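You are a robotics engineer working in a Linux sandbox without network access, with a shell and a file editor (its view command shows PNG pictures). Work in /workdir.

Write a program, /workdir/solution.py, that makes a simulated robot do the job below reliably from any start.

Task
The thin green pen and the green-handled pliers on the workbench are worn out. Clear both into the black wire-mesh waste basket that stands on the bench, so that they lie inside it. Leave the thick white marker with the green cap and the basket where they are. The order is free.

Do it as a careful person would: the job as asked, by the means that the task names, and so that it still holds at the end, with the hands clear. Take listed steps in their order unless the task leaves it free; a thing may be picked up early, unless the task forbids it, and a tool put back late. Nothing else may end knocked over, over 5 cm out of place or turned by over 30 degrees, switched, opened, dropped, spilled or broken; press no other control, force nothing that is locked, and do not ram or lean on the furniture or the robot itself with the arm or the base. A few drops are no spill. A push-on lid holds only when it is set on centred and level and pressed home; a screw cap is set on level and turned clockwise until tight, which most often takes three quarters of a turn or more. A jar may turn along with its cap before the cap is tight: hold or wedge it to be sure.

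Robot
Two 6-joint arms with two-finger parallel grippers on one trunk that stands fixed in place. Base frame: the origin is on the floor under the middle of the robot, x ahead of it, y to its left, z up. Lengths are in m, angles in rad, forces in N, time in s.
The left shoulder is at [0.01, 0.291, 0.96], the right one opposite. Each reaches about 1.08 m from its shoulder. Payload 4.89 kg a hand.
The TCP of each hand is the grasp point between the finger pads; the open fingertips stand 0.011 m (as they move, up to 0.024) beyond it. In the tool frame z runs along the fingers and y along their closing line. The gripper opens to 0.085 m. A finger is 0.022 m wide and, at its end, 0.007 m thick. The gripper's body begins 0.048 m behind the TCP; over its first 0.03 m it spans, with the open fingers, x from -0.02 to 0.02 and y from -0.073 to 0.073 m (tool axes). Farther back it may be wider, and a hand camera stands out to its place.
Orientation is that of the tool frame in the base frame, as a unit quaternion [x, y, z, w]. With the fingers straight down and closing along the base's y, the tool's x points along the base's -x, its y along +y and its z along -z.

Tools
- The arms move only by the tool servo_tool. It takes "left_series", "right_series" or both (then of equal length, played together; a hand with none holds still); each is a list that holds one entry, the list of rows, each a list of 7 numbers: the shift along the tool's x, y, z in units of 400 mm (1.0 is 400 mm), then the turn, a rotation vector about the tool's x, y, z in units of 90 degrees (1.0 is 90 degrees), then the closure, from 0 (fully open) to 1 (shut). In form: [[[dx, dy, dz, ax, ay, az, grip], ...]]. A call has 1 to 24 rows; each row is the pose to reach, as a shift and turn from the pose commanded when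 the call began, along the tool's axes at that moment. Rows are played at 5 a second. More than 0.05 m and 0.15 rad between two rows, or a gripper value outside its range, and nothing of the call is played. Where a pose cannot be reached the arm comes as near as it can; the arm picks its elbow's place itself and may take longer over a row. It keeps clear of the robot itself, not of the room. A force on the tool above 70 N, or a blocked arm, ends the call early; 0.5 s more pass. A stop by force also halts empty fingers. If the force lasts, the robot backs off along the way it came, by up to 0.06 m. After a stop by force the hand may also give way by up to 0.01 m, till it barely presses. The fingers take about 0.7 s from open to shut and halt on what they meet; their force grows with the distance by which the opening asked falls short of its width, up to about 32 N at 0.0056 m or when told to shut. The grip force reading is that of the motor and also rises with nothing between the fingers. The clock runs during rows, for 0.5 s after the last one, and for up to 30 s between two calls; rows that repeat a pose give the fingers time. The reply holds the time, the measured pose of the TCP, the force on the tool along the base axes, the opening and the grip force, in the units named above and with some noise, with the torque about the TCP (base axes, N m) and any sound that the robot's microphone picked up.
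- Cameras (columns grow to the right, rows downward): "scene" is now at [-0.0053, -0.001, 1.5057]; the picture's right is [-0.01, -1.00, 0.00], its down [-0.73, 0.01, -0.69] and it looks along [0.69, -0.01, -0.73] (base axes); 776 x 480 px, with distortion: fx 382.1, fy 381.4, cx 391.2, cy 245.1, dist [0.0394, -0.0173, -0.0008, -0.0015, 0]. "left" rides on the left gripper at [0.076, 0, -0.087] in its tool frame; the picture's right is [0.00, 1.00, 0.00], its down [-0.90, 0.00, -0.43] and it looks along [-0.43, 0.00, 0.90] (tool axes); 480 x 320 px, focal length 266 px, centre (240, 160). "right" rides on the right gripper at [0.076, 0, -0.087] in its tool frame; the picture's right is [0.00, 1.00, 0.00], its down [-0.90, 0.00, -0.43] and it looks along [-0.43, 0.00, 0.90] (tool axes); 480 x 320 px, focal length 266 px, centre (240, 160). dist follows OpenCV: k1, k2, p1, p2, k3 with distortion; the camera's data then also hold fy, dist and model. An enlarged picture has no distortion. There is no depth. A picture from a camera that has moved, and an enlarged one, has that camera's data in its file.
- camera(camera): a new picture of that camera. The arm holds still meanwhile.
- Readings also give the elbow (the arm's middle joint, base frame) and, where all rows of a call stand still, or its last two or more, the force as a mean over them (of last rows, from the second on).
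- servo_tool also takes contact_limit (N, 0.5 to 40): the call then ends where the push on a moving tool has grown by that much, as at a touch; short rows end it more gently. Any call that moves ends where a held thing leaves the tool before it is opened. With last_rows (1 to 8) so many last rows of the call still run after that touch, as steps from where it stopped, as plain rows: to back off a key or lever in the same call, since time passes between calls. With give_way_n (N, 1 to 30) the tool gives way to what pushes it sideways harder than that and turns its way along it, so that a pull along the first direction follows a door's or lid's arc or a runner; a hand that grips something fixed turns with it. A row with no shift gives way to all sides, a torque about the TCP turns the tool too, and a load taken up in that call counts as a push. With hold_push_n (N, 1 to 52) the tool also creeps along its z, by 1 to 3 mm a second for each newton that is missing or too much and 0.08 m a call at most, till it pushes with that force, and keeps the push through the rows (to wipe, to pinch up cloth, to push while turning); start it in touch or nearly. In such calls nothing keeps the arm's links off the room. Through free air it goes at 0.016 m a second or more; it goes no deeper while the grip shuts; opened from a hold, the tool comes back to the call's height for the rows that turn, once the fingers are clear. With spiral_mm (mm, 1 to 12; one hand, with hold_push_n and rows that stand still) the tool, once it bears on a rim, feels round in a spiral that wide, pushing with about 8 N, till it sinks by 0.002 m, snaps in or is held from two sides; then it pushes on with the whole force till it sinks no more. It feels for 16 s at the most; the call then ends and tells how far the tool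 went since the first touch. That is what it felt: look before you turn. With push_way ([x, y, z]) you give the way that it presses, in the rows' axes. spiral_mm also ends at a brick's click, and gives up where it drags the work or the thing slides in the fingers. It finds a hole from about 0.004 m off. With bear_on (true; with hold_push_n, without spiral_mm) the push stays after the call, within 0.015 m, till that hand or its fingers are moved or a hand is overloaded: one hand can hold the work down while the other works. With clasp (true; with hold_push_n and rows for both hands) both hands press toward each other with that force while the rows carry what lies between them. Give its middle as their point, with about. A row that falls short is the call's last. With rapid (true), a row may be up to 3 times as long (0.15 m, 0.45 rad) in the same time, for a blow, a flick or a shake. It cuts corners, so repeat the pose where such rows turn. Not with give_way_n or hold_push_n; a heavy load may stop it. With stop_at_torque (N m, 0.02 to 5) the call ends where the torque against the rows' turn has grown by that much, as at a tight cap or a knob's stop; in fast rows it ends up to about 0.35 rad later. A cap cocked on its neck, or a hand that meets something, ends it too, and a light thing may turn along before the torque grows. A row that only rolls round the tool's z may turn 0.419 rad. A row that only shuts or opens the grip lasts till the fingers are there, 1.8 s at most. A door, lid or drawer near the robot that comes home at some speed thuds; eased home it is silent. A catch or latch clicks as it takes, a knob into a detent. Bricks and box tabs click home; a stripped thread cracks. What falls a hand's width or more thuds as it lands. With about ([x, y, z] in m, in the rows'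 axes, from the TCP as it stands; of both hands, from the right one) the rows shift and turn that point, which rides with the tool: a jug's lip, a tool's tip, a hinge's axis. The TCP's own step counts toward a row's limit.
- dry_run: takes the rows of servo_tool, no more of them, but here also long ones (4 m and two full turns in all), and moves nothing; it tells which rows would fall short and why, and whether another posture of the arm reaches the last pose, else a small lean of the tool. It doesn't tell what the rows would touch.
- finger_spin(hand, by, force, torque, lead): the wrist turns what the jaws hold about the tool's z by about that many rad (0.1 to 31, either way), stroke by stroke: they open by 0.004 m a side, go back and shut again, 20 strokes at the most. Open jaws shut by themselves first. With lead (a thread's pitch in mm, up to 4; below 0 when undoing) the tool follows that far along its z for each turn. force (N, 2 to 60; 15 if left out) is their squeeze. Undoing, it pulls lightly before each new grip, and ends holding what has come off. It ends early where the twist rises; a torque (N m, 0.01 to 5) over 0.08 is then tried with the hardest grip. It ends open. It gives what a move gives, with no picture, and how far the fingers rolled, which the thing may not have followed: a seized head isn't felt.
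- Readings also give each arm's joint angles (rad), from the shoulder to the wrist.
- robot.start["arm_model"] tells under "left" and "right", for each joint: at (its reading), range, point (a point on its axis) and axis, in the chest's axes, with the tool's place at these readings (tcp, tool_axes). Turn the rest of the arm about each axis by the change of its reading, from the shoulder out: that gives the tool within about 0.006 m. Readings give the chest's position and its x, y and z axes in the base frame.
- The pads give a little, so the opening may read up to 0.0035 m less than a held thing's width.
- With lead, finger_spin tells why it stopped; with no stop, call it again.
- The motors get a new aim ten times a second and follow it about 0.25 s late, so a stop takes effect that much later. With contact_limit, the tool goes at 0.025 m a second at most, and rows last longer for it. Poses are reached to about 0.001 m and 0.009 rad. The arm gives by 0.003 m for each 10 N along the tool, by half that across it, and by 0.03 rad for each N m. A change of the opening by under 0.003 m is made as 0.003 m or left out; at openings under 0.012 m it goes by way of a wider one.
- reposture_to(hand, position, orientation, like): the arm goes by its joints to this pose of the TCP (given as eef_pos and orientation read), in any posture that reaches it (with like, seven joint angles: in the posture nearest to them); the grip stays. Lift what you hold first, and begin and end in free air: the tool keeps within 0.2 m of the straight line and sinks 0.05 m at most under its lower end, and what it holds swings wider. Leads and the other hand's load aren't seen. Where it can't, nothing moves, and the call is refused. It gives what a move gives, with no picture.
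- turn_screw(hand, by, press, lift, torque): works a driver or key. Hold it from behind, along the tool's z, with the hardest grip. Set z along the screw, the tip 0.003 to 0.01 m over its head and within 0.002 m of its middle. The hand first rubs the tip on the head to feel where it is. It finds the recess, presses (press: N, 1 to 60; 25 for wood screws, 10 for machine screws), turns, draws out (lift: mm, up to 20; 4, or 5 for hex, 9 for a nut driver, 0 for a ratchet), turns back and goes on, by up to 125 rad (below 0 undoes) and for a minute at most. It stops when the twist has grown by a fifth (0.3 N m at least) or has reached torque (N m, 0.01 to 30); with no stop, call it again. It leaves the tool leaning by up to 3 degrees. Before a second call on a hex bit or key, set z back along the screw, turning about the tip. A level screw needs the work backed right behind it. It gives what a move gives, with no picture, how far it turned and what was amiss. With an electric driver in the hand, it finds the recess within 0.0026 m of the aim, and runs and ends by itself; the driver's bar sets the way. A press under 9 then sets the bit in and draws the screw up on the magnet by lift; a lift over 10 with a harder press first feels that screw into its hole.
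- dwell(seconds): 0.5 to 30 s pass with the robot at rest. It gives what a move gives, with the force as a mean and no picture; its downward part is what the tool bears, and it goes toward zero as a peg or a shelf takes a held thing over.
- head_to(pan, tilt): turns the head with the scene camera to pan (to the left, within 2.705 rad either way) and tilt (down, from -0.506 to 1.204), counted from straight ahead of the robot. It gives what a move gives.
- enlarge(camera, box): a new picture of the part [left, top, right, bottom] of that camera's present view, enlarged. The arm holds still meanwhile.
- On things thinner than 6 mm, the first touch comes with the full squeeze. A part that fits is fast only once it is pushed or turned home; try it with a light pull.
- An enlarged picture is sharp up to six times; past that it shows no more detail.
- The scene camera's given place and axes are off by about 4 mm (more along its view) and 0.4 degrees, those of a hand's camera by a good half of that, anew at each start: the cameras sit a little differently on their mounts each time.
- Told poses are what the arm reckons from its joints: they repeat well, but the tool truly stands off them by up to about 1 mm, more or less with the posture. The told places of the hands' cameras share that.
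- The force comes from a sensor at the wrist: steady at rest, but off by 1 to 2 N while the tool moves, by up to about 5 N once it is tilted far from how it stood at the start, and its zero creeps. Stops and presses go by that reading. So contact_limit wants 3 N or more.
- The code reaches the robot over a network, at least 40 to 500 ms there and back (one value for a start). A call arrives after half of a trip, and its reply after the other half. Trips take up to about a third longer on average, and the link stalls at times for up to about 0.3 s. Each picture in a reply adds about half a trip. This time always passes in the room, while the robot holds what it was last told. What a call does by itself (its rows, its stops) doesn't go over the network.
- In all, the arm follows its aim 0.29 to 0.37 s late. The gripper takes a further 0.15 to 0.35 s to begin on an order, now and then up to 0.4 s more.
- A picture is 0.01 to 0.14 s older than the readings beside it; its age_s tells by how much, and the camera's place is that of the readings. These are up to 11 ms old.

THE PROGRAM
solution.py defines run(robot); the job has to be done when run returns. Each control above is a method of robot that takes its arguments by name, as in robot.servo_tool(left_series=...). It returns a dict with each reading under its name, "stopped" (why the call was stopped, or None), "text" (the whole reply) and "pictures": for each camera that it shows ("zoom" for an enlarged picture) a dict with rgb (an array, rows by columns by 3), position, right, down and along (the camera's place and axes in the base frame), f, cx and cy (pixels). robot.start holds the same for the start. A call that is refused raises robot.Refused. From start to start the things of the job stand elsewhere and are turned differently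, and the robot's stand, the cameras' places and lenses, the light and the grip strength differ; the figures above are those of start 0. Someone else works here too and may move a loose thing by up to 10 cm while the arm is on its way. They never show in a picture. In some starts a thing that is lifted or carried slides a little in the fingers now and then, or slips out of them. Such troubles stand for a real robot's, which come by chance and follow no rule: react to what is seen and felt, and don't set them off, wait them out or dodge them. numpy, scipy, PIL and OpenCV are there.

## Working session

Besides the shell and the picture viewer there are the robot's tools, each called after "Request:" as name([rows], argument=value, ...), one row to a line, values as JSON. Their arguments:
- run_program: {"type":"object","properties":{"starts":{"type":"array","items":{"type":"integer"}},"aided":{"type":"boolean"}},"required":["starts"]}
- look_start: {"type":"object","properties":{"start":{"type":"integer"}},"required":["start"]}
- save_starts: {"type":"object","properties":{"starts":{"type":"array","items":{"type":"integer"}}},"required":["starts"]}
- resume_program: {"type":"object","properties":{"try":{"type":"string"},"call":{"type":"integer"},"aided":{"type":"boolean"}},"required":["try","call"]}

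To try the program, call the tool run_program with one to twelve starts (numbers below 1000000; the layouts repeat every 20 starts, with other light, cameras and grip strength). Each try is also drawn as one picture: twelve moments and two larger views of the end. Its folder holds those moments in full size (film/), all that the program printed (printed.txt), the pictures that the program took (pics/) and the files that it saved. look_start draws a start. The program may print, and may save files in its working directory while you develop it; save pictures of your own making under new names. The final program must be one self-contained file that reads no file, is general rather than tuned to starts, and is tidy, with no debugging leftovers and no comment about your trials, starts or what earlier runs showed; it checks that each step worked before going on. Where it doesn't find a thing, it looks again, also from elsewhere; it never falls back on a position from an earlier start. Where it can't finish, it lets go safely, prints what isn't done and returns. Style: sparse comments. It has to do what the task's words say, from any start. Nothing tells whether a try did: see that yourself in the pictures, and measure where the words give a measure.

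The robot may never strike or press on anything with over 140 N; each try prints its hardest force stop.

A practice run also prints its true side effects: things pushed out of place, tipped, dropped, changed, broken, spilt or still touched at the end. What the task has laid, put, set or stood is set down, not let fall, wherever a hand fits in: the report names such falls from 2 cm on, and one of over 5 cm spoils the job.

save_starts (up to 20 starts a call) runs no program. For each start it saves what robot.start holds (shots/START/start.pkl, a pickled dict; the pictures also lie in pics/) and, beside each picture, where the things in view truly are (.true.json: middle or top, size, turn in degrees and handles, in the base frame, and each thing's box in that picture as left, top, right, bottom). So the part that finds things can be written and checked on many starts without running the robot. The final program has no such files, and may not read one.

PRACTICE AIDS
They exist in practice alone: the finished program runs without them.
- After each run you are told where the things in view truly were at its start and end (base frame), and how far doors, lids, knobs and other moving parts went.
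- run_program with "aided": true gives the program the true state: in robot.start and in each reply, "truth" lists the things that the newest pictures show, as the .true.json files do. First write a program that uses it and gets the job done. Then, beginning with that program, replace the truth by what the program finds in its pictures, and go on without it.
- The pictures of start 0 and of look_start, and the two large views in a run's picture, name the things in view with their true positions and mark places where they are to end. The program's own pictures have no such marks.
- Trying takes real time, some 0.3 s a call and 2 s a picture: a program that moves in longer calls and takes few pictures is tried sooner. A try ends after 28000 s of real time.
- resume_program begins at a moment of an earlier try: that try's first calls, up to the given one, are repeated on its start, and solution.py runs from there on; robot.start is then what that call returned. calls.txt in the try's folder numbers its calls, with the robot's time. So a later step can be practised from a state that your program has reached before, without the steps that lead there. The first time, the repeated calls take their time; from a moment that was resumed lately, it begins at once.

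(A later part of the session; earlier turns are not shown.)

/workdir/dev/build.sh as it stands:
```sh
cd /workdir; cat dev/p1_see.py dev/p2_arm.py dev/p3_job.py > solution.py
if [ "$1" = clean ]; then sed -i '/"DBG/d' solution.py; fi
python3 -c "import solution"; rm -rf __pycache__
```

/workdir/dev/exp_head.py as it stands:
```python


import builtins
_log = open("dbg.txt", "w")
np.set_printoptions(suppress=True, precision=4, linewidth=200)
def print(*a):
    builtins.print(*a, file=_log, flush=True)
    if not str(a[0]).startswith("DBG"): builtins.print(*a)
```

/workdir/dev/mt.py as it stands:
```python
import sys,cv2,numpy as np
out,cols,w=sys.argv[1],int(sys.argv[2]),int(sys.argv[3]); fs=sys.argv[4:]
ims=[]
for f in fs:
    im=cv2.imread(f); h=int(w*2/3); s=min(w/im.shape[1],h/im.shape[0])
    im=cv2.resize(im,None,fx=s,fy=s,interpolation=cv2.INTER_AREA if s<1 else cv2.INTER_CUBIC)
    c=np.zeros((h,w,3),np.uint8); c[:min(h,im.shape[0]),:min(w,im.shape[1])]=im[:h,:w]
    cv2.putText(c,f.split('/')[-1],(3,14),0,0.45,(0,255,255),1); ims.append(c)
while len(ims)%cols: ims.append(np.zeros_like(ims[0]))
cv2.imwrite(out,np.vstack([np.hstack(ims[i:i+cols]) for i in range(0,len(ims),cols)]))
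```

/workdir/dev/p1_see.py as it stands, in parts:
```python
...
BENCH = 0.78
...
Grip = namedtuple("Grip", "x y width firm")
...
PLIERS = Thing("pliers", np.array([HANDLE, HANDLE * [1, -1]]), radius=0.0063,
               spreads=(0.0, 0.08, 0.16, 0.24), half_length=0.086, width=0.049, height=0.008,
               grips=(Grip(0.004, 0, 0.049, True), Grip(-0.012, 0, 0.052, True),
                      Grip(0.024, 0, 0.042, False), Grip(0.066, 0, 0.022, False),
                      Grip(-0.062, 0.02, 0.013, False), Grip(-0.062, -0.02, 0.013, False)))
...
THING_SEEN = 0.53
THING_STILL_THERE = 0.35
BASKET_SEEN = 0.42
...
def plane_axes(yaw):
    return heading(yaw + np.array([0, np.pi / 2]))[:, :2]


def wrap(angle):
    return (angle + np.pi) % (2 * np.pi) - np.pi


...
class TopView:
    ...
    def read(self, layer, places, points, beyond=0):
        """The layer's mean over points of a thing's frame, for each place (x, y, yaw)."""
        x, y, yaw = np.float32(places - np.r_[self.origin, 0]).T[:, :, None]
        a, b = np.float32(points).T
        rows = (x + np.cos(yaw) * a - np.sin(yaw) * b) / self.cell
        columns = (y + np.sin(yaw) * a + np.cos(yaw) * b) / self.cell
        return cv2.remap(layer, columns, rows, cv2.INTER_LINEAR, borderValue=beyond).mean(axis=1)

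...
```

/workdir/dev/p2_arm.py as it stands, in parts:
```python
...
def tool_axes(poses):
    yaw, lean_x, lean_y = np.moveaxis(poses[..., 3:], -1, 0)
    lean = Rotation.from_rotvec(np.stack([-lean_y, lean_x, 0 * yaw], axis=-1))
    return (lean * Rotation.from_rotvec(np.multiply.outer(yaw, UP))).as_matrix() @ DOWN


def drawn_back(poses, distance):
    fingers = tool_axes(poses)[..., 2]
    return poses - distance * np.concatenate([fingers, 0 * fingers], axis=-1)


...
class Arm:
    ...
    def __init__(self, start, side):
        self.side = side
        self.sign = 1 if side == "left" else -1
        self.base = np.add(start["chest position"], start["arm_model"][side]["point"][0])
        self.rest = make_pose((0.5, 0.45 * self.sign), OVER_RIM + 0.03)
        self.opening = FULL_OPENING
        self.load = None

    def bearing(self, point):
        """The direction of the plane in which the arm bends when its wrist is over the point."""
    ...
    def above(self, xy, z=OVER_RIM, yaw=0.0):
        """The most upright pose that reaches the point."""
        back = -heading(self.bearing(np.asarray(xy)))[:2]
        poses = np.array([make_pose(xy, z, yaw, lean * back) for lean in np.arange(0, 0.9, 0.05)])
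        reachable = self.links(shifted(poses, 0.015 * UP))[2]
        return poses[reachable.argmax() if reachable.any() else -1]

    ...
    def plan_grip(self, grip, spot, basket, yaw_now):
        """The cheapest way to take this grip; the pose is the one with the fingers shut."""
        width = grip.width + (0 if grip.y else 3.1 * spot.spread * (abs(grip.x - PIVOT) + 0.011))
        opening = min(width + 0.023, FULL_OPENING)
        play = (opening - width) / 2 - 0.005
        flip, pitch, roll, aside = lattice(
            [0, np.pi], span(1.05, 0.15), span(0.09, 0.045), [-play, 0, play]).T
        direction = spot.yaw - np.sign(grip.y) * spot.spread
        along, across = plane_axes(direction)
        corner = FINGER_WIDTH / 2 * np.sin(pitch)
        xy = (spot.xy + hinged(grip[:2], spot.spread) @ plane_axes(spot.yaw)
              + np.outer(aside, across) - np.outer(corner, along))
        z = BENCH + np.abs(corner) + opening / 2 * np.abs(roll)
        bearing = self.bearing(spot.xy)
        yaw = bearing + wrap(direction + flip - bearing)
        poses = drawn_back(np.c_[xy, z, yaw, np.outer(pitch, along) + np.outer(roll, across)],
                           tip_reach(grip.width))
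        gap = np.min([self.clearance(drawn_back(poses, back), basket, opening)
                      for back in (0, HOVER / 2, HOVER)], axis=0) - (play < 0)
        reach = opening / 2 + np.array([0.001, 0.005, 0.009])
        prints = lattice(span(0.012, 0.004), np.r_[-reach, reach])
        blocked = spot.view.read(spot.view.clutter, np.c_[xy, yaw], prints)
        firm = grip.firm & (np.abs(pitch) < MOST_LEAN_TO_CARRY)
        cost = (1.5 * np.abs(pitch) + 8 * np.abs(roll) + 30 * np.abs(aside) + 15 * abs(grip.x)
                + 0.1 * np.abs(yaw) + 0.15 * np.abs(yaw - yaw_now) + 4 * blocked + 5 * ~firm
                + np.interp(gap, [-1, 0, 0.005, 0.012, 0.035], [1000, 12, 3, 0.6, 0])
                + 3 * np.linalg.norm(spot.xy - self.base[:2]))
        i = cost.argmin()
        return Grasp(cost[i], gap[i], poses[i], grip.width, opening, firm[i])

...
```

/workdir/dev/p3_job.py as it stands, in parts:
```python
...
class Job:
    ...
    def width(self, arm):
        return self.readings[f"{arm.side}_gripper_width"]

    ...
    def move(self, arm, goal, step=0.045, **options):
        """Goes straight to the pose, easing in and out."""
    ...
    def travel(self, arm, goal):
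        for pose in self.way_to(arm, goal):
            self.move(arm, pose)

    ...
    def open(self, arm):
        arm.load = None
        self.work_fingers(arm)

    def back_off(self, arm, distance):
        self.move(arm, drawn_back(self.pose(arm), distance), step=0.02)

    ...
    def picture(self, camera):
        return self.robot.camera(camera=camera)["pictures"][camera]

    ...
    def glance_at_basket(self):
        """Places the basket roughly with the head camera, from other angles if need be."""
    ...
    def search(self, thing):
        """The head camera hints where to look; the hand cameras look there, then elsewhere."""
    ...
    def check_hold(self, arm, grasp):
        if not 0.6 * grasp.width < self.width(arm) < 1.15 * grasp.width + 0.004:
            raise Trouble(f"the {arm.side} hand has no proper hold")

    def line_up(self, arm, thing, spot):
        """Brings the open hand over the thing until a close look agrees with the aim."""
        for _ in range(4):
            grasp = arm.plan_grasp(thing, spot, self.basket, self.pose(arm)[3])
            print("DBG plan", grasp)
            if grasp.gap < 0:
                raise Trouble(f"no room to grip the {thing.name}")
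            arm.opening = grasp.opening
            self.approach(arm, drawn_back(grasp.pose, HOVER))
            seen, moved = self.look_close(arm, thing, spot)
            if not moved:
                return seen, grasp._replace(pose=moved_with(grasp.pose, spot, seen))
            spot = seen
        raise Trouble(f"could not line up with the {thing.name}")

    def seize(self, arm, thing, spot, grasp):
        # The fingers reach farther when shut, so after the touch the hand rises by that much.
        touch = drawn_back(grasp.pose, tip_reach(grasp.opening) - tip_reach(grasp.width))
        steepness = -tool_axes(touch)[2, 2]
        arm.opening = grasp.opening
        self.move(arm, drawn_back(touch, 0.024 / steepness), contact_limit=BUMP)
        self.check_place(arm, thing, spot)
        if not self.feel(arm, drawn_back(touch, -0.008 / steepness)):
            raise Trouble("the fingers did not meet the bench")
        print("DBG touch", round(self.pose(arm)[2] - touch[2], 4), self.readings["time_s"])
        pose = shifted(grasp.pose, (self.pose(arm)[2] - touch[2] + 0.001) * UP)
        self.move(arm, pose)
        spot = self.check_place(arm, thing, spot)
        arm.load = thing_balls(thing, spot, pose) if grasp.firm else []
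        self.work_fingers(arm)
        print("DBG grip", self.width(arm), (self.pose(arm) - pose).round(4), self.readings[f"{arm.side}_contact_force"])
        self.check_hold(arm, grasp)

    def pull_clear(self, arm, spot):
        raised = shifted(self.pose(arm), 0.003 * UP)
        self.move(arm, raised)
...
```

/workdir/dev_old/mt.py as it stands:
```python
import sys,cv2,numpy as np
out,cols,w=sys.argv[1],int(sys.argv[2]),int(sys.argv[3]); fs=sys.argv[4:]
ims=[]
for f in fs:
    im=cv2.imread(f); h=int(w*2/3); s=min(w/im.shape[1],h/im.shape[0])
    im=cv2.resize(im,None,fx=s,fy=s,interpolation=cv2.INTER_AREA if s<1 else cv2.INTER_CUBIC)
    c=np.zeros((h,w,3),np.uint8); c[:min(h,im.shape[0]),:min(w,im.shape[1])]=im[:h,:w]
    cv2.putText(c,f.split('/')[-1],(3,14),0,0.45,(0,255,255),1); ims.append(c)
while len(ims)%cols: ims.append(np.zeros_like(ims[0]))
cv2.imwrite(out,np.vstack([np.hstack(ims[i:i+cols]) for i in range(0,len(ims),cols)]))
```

Request:
run_program(starts=[0,12,208,304], aided=true)

```text
start 0: the program ran to its end; ended at 625 s after 291 calls; force stops 0; side effects: none; picture: runs/017_start0/film.png
truly, at the start (base frame, m): pen middle [0.598, -0.374, 0.785], turned -93.0 degrees; waste paper basket middle [0.683, -0.034, 0.925], turned -172.0 degrees; pliers middle [0.714, 0.348, 0.788], turned -177.0 degrees
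truly, at the end (base frame, m): pen middle [0.658, -0.062, 0.79], turned 171.0 degrees; waste paper basket middle [0.683, -0.034, 0.925], turned -172.0 degrees; pliers middle [0.668, -0.007, 0.792], turned -180.0 degrees
truly, parts that move: sprung holder jaw slides from 0 (shut) to 10 (open) mm: -0.2 at the start, -0.2 to -0.2 on the way, -0.2 at the end; kitchen scale tare button slides from 0 (shut) to 2 (open) mm: -0 at the start, -0 to -0 on the way, -0 at the end; top drawer unit drawer slides from 0 (shut) to 328 (open) mm: 0 at the start, 0 to 0 on the way, 0 at the end; small carton flap turns from 0 (shut) to 88 (open) degrees: 0 at the start, 0 to 0 on the way, 0 at the end; brass wool slides from 0 (shut) to 8 (open) mm: -0 at the start, -0 to -0 on the way, -0 at the end; test button slides from 0 (shut) to 2 (open) mm: -0 at the start, -0 to -0 on the way, -0 at the end; tester lid turns from 0 (shut) to 95 (open) degrees: -0 at the start, -0 to -0 on the way, -0 at the end; flash button slides from 0 (shut) to 2 (open) mm: -0 at the start, -0 to -0 on the way, -0 at the end
Setback: TEST released at r 0.147
Setback: TEST released at r 0.150
Setback: the hand does not fit into the basket
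Setback: TEST released at r 0.138
Setback: TEST released at r 0.148
Setback: the hand does not fit into the basket
pen: in the basket
pliers: in the basket

start 12: the program ran to its end; ended at 1177 s after 501 calls; force stops 0; side effects: none; picture: runs/017_start12/film.png
truly, at the start (base frame, m): pen middle [0.667, -0.199, 0.785], turned 51.0 degrees; waste paper basket middle [0.72, 0.05, 0.925], turned -90.0 degrees; pliers middle [0.722, 0.383, 0.788], turned 144.0 degrees
truly, at the end (base frame, m): pen middle [0.701, 0.013, 0.788], turned 5.0 degrees; waste paper basket middle [0.72, 0.05, 0.925], turned -90.0 degrees; pliers middle [0.704, 0.063, 0.792], turned -177.0 degrees
truly, parts that move: sprung holder jaw slides from 0 (shut) to 10 (open) mm: -0.2 at the start, -0.2 to -0.2 on the way, -0.2 at the end; small carton flap turns from 0 (shut) to 88 (open) degrees: 0 at the start, 0 to 0 on the way, 0 at the end; top drawer unit drawer slides from 0 (shut) to 328 (open) mm: 0 at the start, 0 to 0 on the way, 0 at the end; brass wool slides from 0 (shut) to 8 (open) mm: -0 at the start, -0 to -0 on the way, -0 at the end; test button slides from 0 (shut) to 2 (open) mm: -0 at the start, -0 to -0 on the way, -0 at the end; flash button slides from 0 (shut) to 2 (open) mm: -0 at the start, -0 to -0 on the way, -0 at the end; tester lid turns from 0 (shut) to 95 (open) degrees: -0 at the start, -0 to -0 on the way, -0 at the end; tester pressure plate slides from 0 (shut) to 12 (open) mm: -0 at the start, -0 to -0 on the way, -0 at the end
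Setback: TEST released at r 0.135
Setback: TEST released at r 0.157
Setback: the hand does not fit into the basket
Setback: stopped in row 6 (left hand): the held thing left the tool; the commanded pose is now the measured one
Setback: stopped in row 12 (left hand): the held thing left the tool; the commanded pose is now the measured one
Setback: stopped in row 6 (left hand): the held thing left the tool; the commanded pose is now the measured one
Setback: stopped in row 6 (left hand): the held thing left the tool; the commanded pose is now the measured one
Setback: stopped in row 5 (left hand): the held thing left the tool; the commanded pose is now the measured one
Setback: stopped in row 6 (left hand): the held thing left the tool; the commanded pose is now the measured one
Setback: stopped in row 7 (left hand): the held thing left the tool; the commanded pose is now the measured one
Setback: stopped in row 11 (left hand): the held thing left the tool; the commanded pose is now the measured one
Setback: stopped in row 6 (left hand): the held thing left the tool; the commanded pose is now the measured one
Setback: stopped in row 6 (left hand): the held thing left the tool; the commanded pose is now the measured one
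Setback: the hand does not fit into the basket
Setback: stopped in row 2 (left hand): the held thing left the tool; the commanded pose is now the measured one
Setback: stopped in row 5 (left hand): the held thing left the tool; the commanded pose is now the measured one
pen: in the basket
pliers: in the basket

start 208: the program ran to its end; ended at 590 s after 263 calls; force stops 0; side effects: none; picture: runs/017_start208/film.png
truly, at the start (base frame, m): pen middle [0.633, -0.218, 0.785], turned -96.0 degrees; waste paper basket middle [0.67, 0.0, 0.925], turned -90.0 degrees; pliers middle [0.686, 0.268, 0.788], turned -168.0 degrees
truly, at the end (base frame, m): pen middle [0.652, -0.01, 0.79], turned 172.0 degrees; waste paper basket middle [0.67, 0.0, 0.925], turned -90.0 degrees; pliers middle [0.656, 0.027, 0.792], turned -176.0 degrees; marker pen middle [0.66, -0.43, 0.789], turned -10.0 degrees
truly, parts that move: sprung holder jaw slides from 0 (shut) to 10 (open) mm: -0.2 at the start, -0.2 to -0.2 on the way, -0.2 at the end; small carton flap turns from 0 (shut) to 88 (open) degrees: 0 at the start, 0 to 0 on the way, 0 at the end; top drawer unit drawer slides from 0 (shut) to 328 (open) mm: 0 at the start, 0 to 0 on the way, 0 at the end; brass wool slides from 0 (shut) to 8 (open) mm: -0 at the start, -0 to -0 on the way, -0 at the end; flash button slides from 0 (shut) to 2 (open) mm: -0 at the start, -0 to -0 on the way, -0 at the end; test button slides from 0 (shut) to 2 (open) mm: -0 at the start, -0 to -0 on the way, -0 at the end; tester lid turns from 0 (shut) to 95 (open) degrees: -0 at the start, -0 to -0 on the way, -0 at the end; tester pressure plate slides from 0 (shut) to 12 (open) mm: -0 at the start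, -0 to -0 on the way, -0 at the end
Setback: TEST released at r 0.145
Setback: TEST released at r 0.142
Setback: the hand does not fit into the basket
Setback: TEST released at r 0.136
Setback: TEST released at r 0.139
Setback: the hand does not fit into the basket
pen: in the basket
pliers: in the basket

start 304: the program ran to its end; ended at 1631 s after 626 calls; force stops 0; side effects: none; picture: runs/017_start304/film.png
truly, at the start (base frame, m): pen middle [0.684, -0.254, 0.785], turned 50.0 degrees; waste paper basket middle [0.72, 0.0, 0.925], turned -90.0 degrees; pliers middle [0.749, 0.191, 0.788], turned 180.0 degrees
truly, at the end (base frame, m): pen middle [0.703, -0.037, 0.788], turned -2.0 degrees; waste paper basket middle [0.72, -0.002, 0.925], turned -90.0 degrees; pliers middle [0.72, 0.126, 0.788], turned 174.0 degrees
truly, parts that move: sprung holder jaw slides from 0 (shut) to 10 (open) mm: -0.2 at the start, -0.2 to -0.2 on the way, -0.2 at the end; small carton flap turns from 0 (shut) to 88 (open) degrees: 0 at the start, 0 to 0 on the way, 0 at the end; top drawer unit drawer slides from 0 (shut) to 328 (open) mm: 0 at the start, 0 to 0 on the way, 0 at the end; brass wool slides from 0 (shut) to 8 (open) mm: -0 at the start, -0 to -0 on the way, -0 at the end; tester lid turns from 0 (shut) to 95 (open) degrees: -0 at the start, -0 to -0 on the way, -0 at the end; voltage dial turns from 0 (shut) to 270 (open) degrees: 0 at the start, 0 to 0 on the way, 0 at the end; tester pressure plate slides from 0 (shut) to 12 (open) mm: -0 at the start, -0 to -0 on the way, -0 at the end; flash button slides from 0 (shut) to 2 (open) mm: -0 at the start, -0 to -0 on the way, -0 at the end
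Setback: TEST released at r 0.147
Setback: TEST released at r 0.142
Setback: the hand does not fit into the basket
Setback: TEST released at r 0.142
Setback: TEST released at r 0.149
Setback: lost sight of the pliers
Setback: lost sight of the pliers
Setback: lost sight of the pliers
Setback: lost sight of the pliers
Setback: lost sight of the pliers
Setback: lost sight of the pliers
Setback: lost sight of the pliers
Setback: lost sight of the pliers
Setback: lost sight of the pliers
Setback: lost sight of the pliers
Setback: lost sight of the pliers
Setback: lost sight of the pliers
Setback: lost sight of the pliers
Setback: lost sight of the pliers
Setback: lost sight of the pliers
Setback: lost sight of the pliers
Setback: lost sight of the pliers
Setback: lost sight of the pliers
pen: in the basket
pliers: NOT DONE
```

```bash
cd /workdir && c(){ sed -E 's/np\.(float[0-9]+)?//g; s/array//g; s/DBG //; s/([0-9]\.[0-9]{3})[0-9]+/\1/g; s/[][(),]//g; s/ +/ /g'; }; tail -22 runs/017_start304/dbg.txt | grep -E "down|plan|close|follow" | c | cut -c1-120; P=runs/017_start304/pics; python3 dev/mt.py dev/a.png 3 400 $(ls $P/*.png | tail -3)
```

```text
down pliers 0.718 0.133 0.868 3.067 0.019
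plan Graspcost=10.485 gap=0.011 pose= 0.645 0.146 0.807 -0.074 -0.595 0.089 width=0.022 opening=0.046 firm=False_
close 0.721 0.131 0.148 3.134 0.05
follow 0.718 0.130 0.292 3.097 0.019
down pliers 0.714 0.134 0.232 3.088 0.019
down pliers 0.717 0.133 0.840 3.067 0.019
plan Graspcost=10.213 gap=0.012 pose= 0.645 0.146 0.807 -0.074 -0.595 0.089 width=0.022 opening=0.046 firm=False_
close 0.714 -0.062 0.146 -0.007 0.08
follow 0.717 0.131 0.277 3.087 0.019
```

View /workdir/dev/a.png

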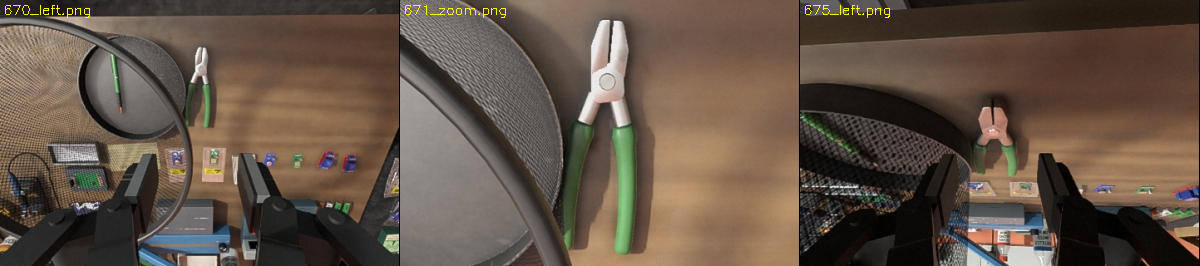

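```bash
cd /workdir && python3 - <<'E'
def sub(f,a,b):
    s=open(f).read(); assert s.count(a)==1,(f,a,s.count(a)); open(f,'w').write(s.replace(a,b))
sub('dev/p1_see.py',"THING_STILL_THERE = 0.35","THING_STILL_THERE = 0.22")
f='dev/p2_arm.py'
sub(f,"        self.load = None\n","        self.load = None\n        self.tried_in_vain = []\n")
sub(f,'''        cost = (1.5 * np.abs(pitch)''','''        repeats = sum(np.linalg.norm((poses - pose) * [20, 20, 0, 1, 1, 1], axis=1) < 0.3
                      for pose in self.tried_in_vain)
        cost = (1.5 * np.abs(pitch)''')
sub(f,"+ 3 * np.linalg.norm(spot.xy - self.base[:2]))","+ 3 * np.linalg.norm(spot.xy - self.base[:2]) + 2 * repeats)")
f='dev/p3_job.py'
sub(f,'''            arm.opening = grasp.opening
            self.approach''','''            arm.opening = grasp.opening
            arm.tried_in_vain.append(grasp.pose)
            self.approach''')
sub(f,'''        self.check_hold(arm, grasp)

    def pull_clear''','''        self.check_hold(arm, grasp)
        arm.tried_in_vain.clear()

    def pull_clear''')
sub(f,'''        arm.opening = grasp.opening
        self.move(arm, drawn_back(touch''','''        self.move(arm, drawn_back(touch''')
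E
cat > dev/exp5.py <<'E'

def run(robot):
    job = Job(robot); arm = job.arms[0]
    for a in job.arms: job.move(a, a.rest)
    job.glance_at_basket(); spot = None; res = {}
    G = [Grip(0.004, 0, 0.049, True), Grip(-0.02, 0, 0.053, True), Grip(-0.04, 0, 0.053, True), Grip(0.016, 0, 0.044, True)]
    for k in range(24):
        g = G[k % len(G)]; th = PLIERS._replace(grips=(g,)); held = False
        try:
            spot = spot or job.search(PLIERS)
            if spot is None: break
            arm.tried_in_vain.clear()
            spot, grasp = job.line_up(arm, th, spot); job.seize(arm, th, spot, grasp)
            p = job.pose(arm); w0 = job.width(arm); held = True
            job.back_off(arm, 0.055); job.check_hold(arm, grasp)
            tq = np.array(job.readings["left_ft_torque"]) @ tool_axes(job.pose(arm))
            print("DBG lifted", g.x, w0, job.width(arm), tq, job.readings["left_contact_force"], job.readings["left_gripper_force"])
            xy = job.basket + [0, 0.3 + 0.15 * (k // 4 + k & 1)]
            job.travel(arm, arm.above(xy, p[2] + .055)); job.check_hold(arm, grasp)
            job.picture("left")
            job.move(arm, arm.above(xy, p[2] + 0.004), step=0.02); job.open(arm)
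            res[g.x] = res.get(g.x, "") + "."
            q = job.pose(arm); A = plane_axes(q[3] - p[3])
            spot = spot._replace(xy=q[:2] + (spot.xy - p[:2]) @ A, yaw=wrap(spot.yaw + q[3] - p[3]))
            job.back_off(arm, 0.06)
        except Trouble as t:
            print("DBG trouble", g.x, t, job.width(arm), job.readings["text"][-200:].replace("\n", ";"))
            if held: res[g.x] = res.get(g.x, "") + ("S" if "held" in str(t) else "?")
            job.open(arm)
            if job.pose(arm)[2] < BENCH + 0.07: job.back_off(arm, 0.06)
            if not held: spot = None
    print(res)
E
sh dev/build.sh && cat dev/exp_head.py dev/exp5.py >> solution.py
```

```text
(no output)
```

Request:
run_program(starts=[12,203,6,302], aided=true)

```text
start 12: the program ran to its end; ended at 812 s after 369 calls; force stops 0; side effects: none; picture: runs/018_start12/film.png
truly, at the start (base frame, m): pen middle [0.667, -0.199, 0.785], turned 51.0 degrees; waste paper basket middle [0.72, 0.05, 0.925], turned -90.0 degrees; pliers middle [0.722, 0.383, 0.788], turned 144.0 degrees
truly, at the end (base frame, m): pen middle [0.667, -0.199, 0.785], turned 51.0 degrees; waste paper basket middle [0.72, 0.05, 0.925], turned -90.0 degrees; pliers middle [0.729, 0.358, 0.788], turned -180.0 degrees; clock module middle [0.9, 0.36, 0.785], turned -96.0 degrees; breadboard middle [0.925, 0.297, 0.784], turned -83.0 degrees; unsealed pouch middle [0.915, 0.22, 0.786], turned -92.0 degrees; relay module middle [0.91, 0.56, 0.789], turned -85.0 degrees; unsealed pouch middle [0.915, 0.13, 0.786], turned -87.0 degrees; tester lid middle [1.069, 0.452, 0.84], turned to -0.0 degrees (shut 0.0, open 95.0); tester pressure plate middle [1.078, 0.452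, 0.826], slid to -0.0 (shut 0.0, open 0.012); index card middle [0.89, 0.02, 0.78], turned -87.0 degrees; voltage dial middle [1.1, 0.378, 0.823], turned to 0.0 degrees (shut 0.0, open 270.0); module tester middle [1.1, 0.4, 0.818], turned -90.0 degrees; wifi board multipack middle [0.951, 0.719, 0.791], turned -90.0 degrees
truly, parts that move: test button slides from 0 (shut) to 2 (open) mm: -0 at the start, -0 to -0 on the way, -0 at the end; flash button slides from 0 (shut) to 2 (open) mm: -0 at the start, -0 to -0 on the way, -0 at the end; tester lid turns from 0 (shut) to 95 (open) degrees: -0 at the start, -0 to -0 on the way, -0 at the end; tester pressure plate slides from 0 (shut) to 12 (open) mm: -0 at the start, -0 to -0 on the way, -0 at the end; voltage dial turns from 0 (shut) to 270 (open) degrees: 0 at the start, 0 to 0 on the way, 0 at the end
{0.016: '....S.', -0.02: '.S..S', -0.04: '....S', 0.004: '.S.'}

start 203: the program ran to its end; ended at 729 s after 387 calls; force stops 0; side effects: none; picture: runs/018_start203/film.png
truly, at the start (base frame, m): pen middle [0.618, -0.416, 0.785], turned 90.0 degrees; waste paper basket middle [0.72, -0.05, 0.925], turned -90.0 degrees; pliers middle [0.643, 0.447, 0.788], turned 69.0 degrees
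truly, at the end (base frame, m): pen middle [0.618, -0.416, 0.785], turned 90.0 degrees; waste paper basket middle [0.72, -0.05, 0.925], turned -90.0 degrees; pliers middle [0.703, 0.246, 0.788], turned 2.0 degrees; clock module middle [0.9, 0.26, 0.785], turned -96.0 degrees; radio module middle [0.905, 0.33, 0.785], turned -82.0 degrees; breadboard middle [0.925, 0.197, 0.784], turned -83.0 degrees; unsealed pouch middle [0.915, 0.12, 0.786], turned -92.0 degrees; relay module middle [0.9, 0.4, 0.789], turned -102.0 degrees; relay module middle [0.91, 0.46, 0.789], turned -85.0 degrees; unsealed pouch middle [0.915, 0.03, 0.786], turned -87.0 degrees; index card middle [0.89, -0.08, 0.78], turned -87.0 degrees; voltage dial middle [1.1, 0.278, 0.823], turned to 0.0 degrees (shut 0.0, open 270.0); module tester middle [1.1, 0.3, 0.818], turned -90.0 degrees; wifi board multipack middle [0.951, 0.619, 0.791], turned -90.0 degrees
truly, parts that move: tester lid turns from 0 (shut) to 95 (open) degrees: -0 at the start, -0 to -0 on the way, -0 at the end; tester pressure plate slides from 0 (shut) to 12 (open) mm: -0 at the start, -0 to -0 on the way, -0 at the end; voltage dial turns from 0 (shut) to 270 (open) degrees: 0 at the start, 0 to 0 on the way, 0 at the end; test button slides from 0 (shut) to 2 (open) mm: -0 at the start, -0 to -0 on the way, -0 at the end
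{0.004: '....S.', -0.02: '......', -0.04: '.S.SSS', 0.016: '..S..'}

start 6: the program ran to its end; ended at 640 s after 362 calls; force stops 0; side effects: none; picture: runs/018_start6/film.png
truly, at the start (base frame, m): pen middle [0.589, -0.205, 0.785], turned 43.0 degrees; waste paper basket middle [0.67, 0.0, 0.925], turned -90.0 degrees; pliers middle [0.661, 0.298, 0.788], turned 52.0 degrees
truly, at the end (base frame, m): pen middle [0.589, -0.205, 0.785], turned 43.0 degrees; waste paper basket middle [0.67, 0.0, 0.925], turned -90.0 degrees; pliers middle [0.657, 0.293, 0.788], turned 0.0 degrees; clock module middle [0.85, 0.31, 0.785], turned -96.0 degrees; breadboard middle [0.875, 0.247, 0.784], turned -83.0 degrees; unsealed pouch middle [0.865, 0.17, 0.786], turned -92.0 degrees; relay module middle [0.86, 0.51, 0.789], turned -85.0 degrees; unsealed pouch middle [0.865, 0.08, 0.786], turned -87.0 degrees; tester lid middle [1.019, 0.402, 0.84], turned to -0.0 degrees (shut 0.0, open 95.0); tester pressure plate middle [1.028, 0.402, 0.826], slid to -0.0 (shut 0.0, open 0.012); index card middle [0.84, -0.03, 0.78], turned -87.0 degrees; voltage dial middle [1.05, 0.328, 0.823], turned to 0.0 degrees (shut 0.0, open 270.0); module tester middle [1.05, 0.35, 0.818], turned -90.0 degrees; wifi board multipack middle [0.901, 0.669, 0.791], turned -90.0 degrees; marker pen middle [0.66, -0.43, 0.789], turned -10.0 degrees
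truly, parts that move: flash button slides from 0 (shut) to 2 (open) mm: -0 at the start, -0 to -0 on the way, -0 at the end; test button slides from 0 (shut) to 2 (open) mm: -0 at the start, -0 to -0 on the way, -0 at the end; tester lid turns from 0 (shut) to 95 (open) degrees: -0 at the start, -0 to -0 on the way, -0 at the end; tester pressure plate slides from 0 (shut) to 12 (open) mm: -0 at the start, -0 to -0 on the way, -0 at the end; voltage dial turns from 0 (shut) to 270 (open) degrees: 0 at the start, 0 to 0 on the way, 0 at the end
{0.004: '..S.SS', -0.02: '.S..S.', -0.04: '.SSS..', 0.016: '..SSS.'}

start 302: the program ran to its end; ended at 757 s after 375 calls; force stops 0; side effects: none; picture: runs/018_start302/film.png
truly, at the start (base frame, m): pen middle [0.649, -0.201, 0.785], turned -36.0 degrees; waste paper basket middle [0.72, 0.05, 0.925], turned -90.0 degrees; pliers middle [0.652, 0.416, 0.788], turned -108.0 degrees
truly, at the end (base frame, m): pen middle [0.649, -0.201, 0.785], turned -36.0 degrees; waste paper basket middle [0.72, 0.05, 0.925], turned -90.0 degrees; pliers middle [0.668, 0.509, 0.788], turned 179.0 degrees; relay module middle [0.9, 0.5, 0.789], turned -102.0 degrees; radio module middle [0.905, 0.43, 0.785], turned -82.0 degrees; relay module middle [0.91, 0.56, 0.789], turned -85.0 degrees; clock module middle [0.9, 0.36, 0.785], turned -96.0 degrees; breadboard middle [0.925, 0.297, 0.784], turned -83.0 degrees; unsealed pouch middle [0.915, 0.22, 0.786], turned -92.0 degrees; rechargeable battery middle [1.06, 0.519, 0.787], turned -90.0 degrees; rechargeable battery middle [1.06, 0.543, 0.787], turned -90.0 degrees; rechargeable battery middle [1.06, 0.567, 0.787], turned -90.0 degrees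; tester lid middle [1.069, 0.452, 0.84], turned to -0.0 degrees (shut 0.0, open 95.0); rechargeable battery middle [1.06, 0.591, 0.787], turned -90.0 degrees; tester pressure plate middle [1.078, 0.452, 0.826], slid to -0.0 (shut 0.0, open 0.012); unsealed pouch middle [0.915, 0.13, 0.786], turned -87.0 degrees
truly, parts that move: test button slides from 0 (shut) to 2 (open) mm: -0 at the start, -0 to -0 on the way, -0 at the end; flash button slides from 0 (shut) to 2 (open) mm: -0 at the start, -0 to -0 on the way, -0 at the end; tester lid turns from 0 (shut) to 95 (open) degrees: -0 at the start, -0 to -0 on the way, -0 at the end; tester pressure plate slides from 0 (shut) to 12 (open) mm: -0 at the start, -0 to -0 on the way, -0 at the end; voltage dial turns from 0 (shut) to 270 (open) degrees: 0 at the start, 0 to 0 on the way, 0 at the end
{-0.02: 'S..S.', -0.04: '.....', 0.016: '.S.S.S', 0.004: '....'}
```

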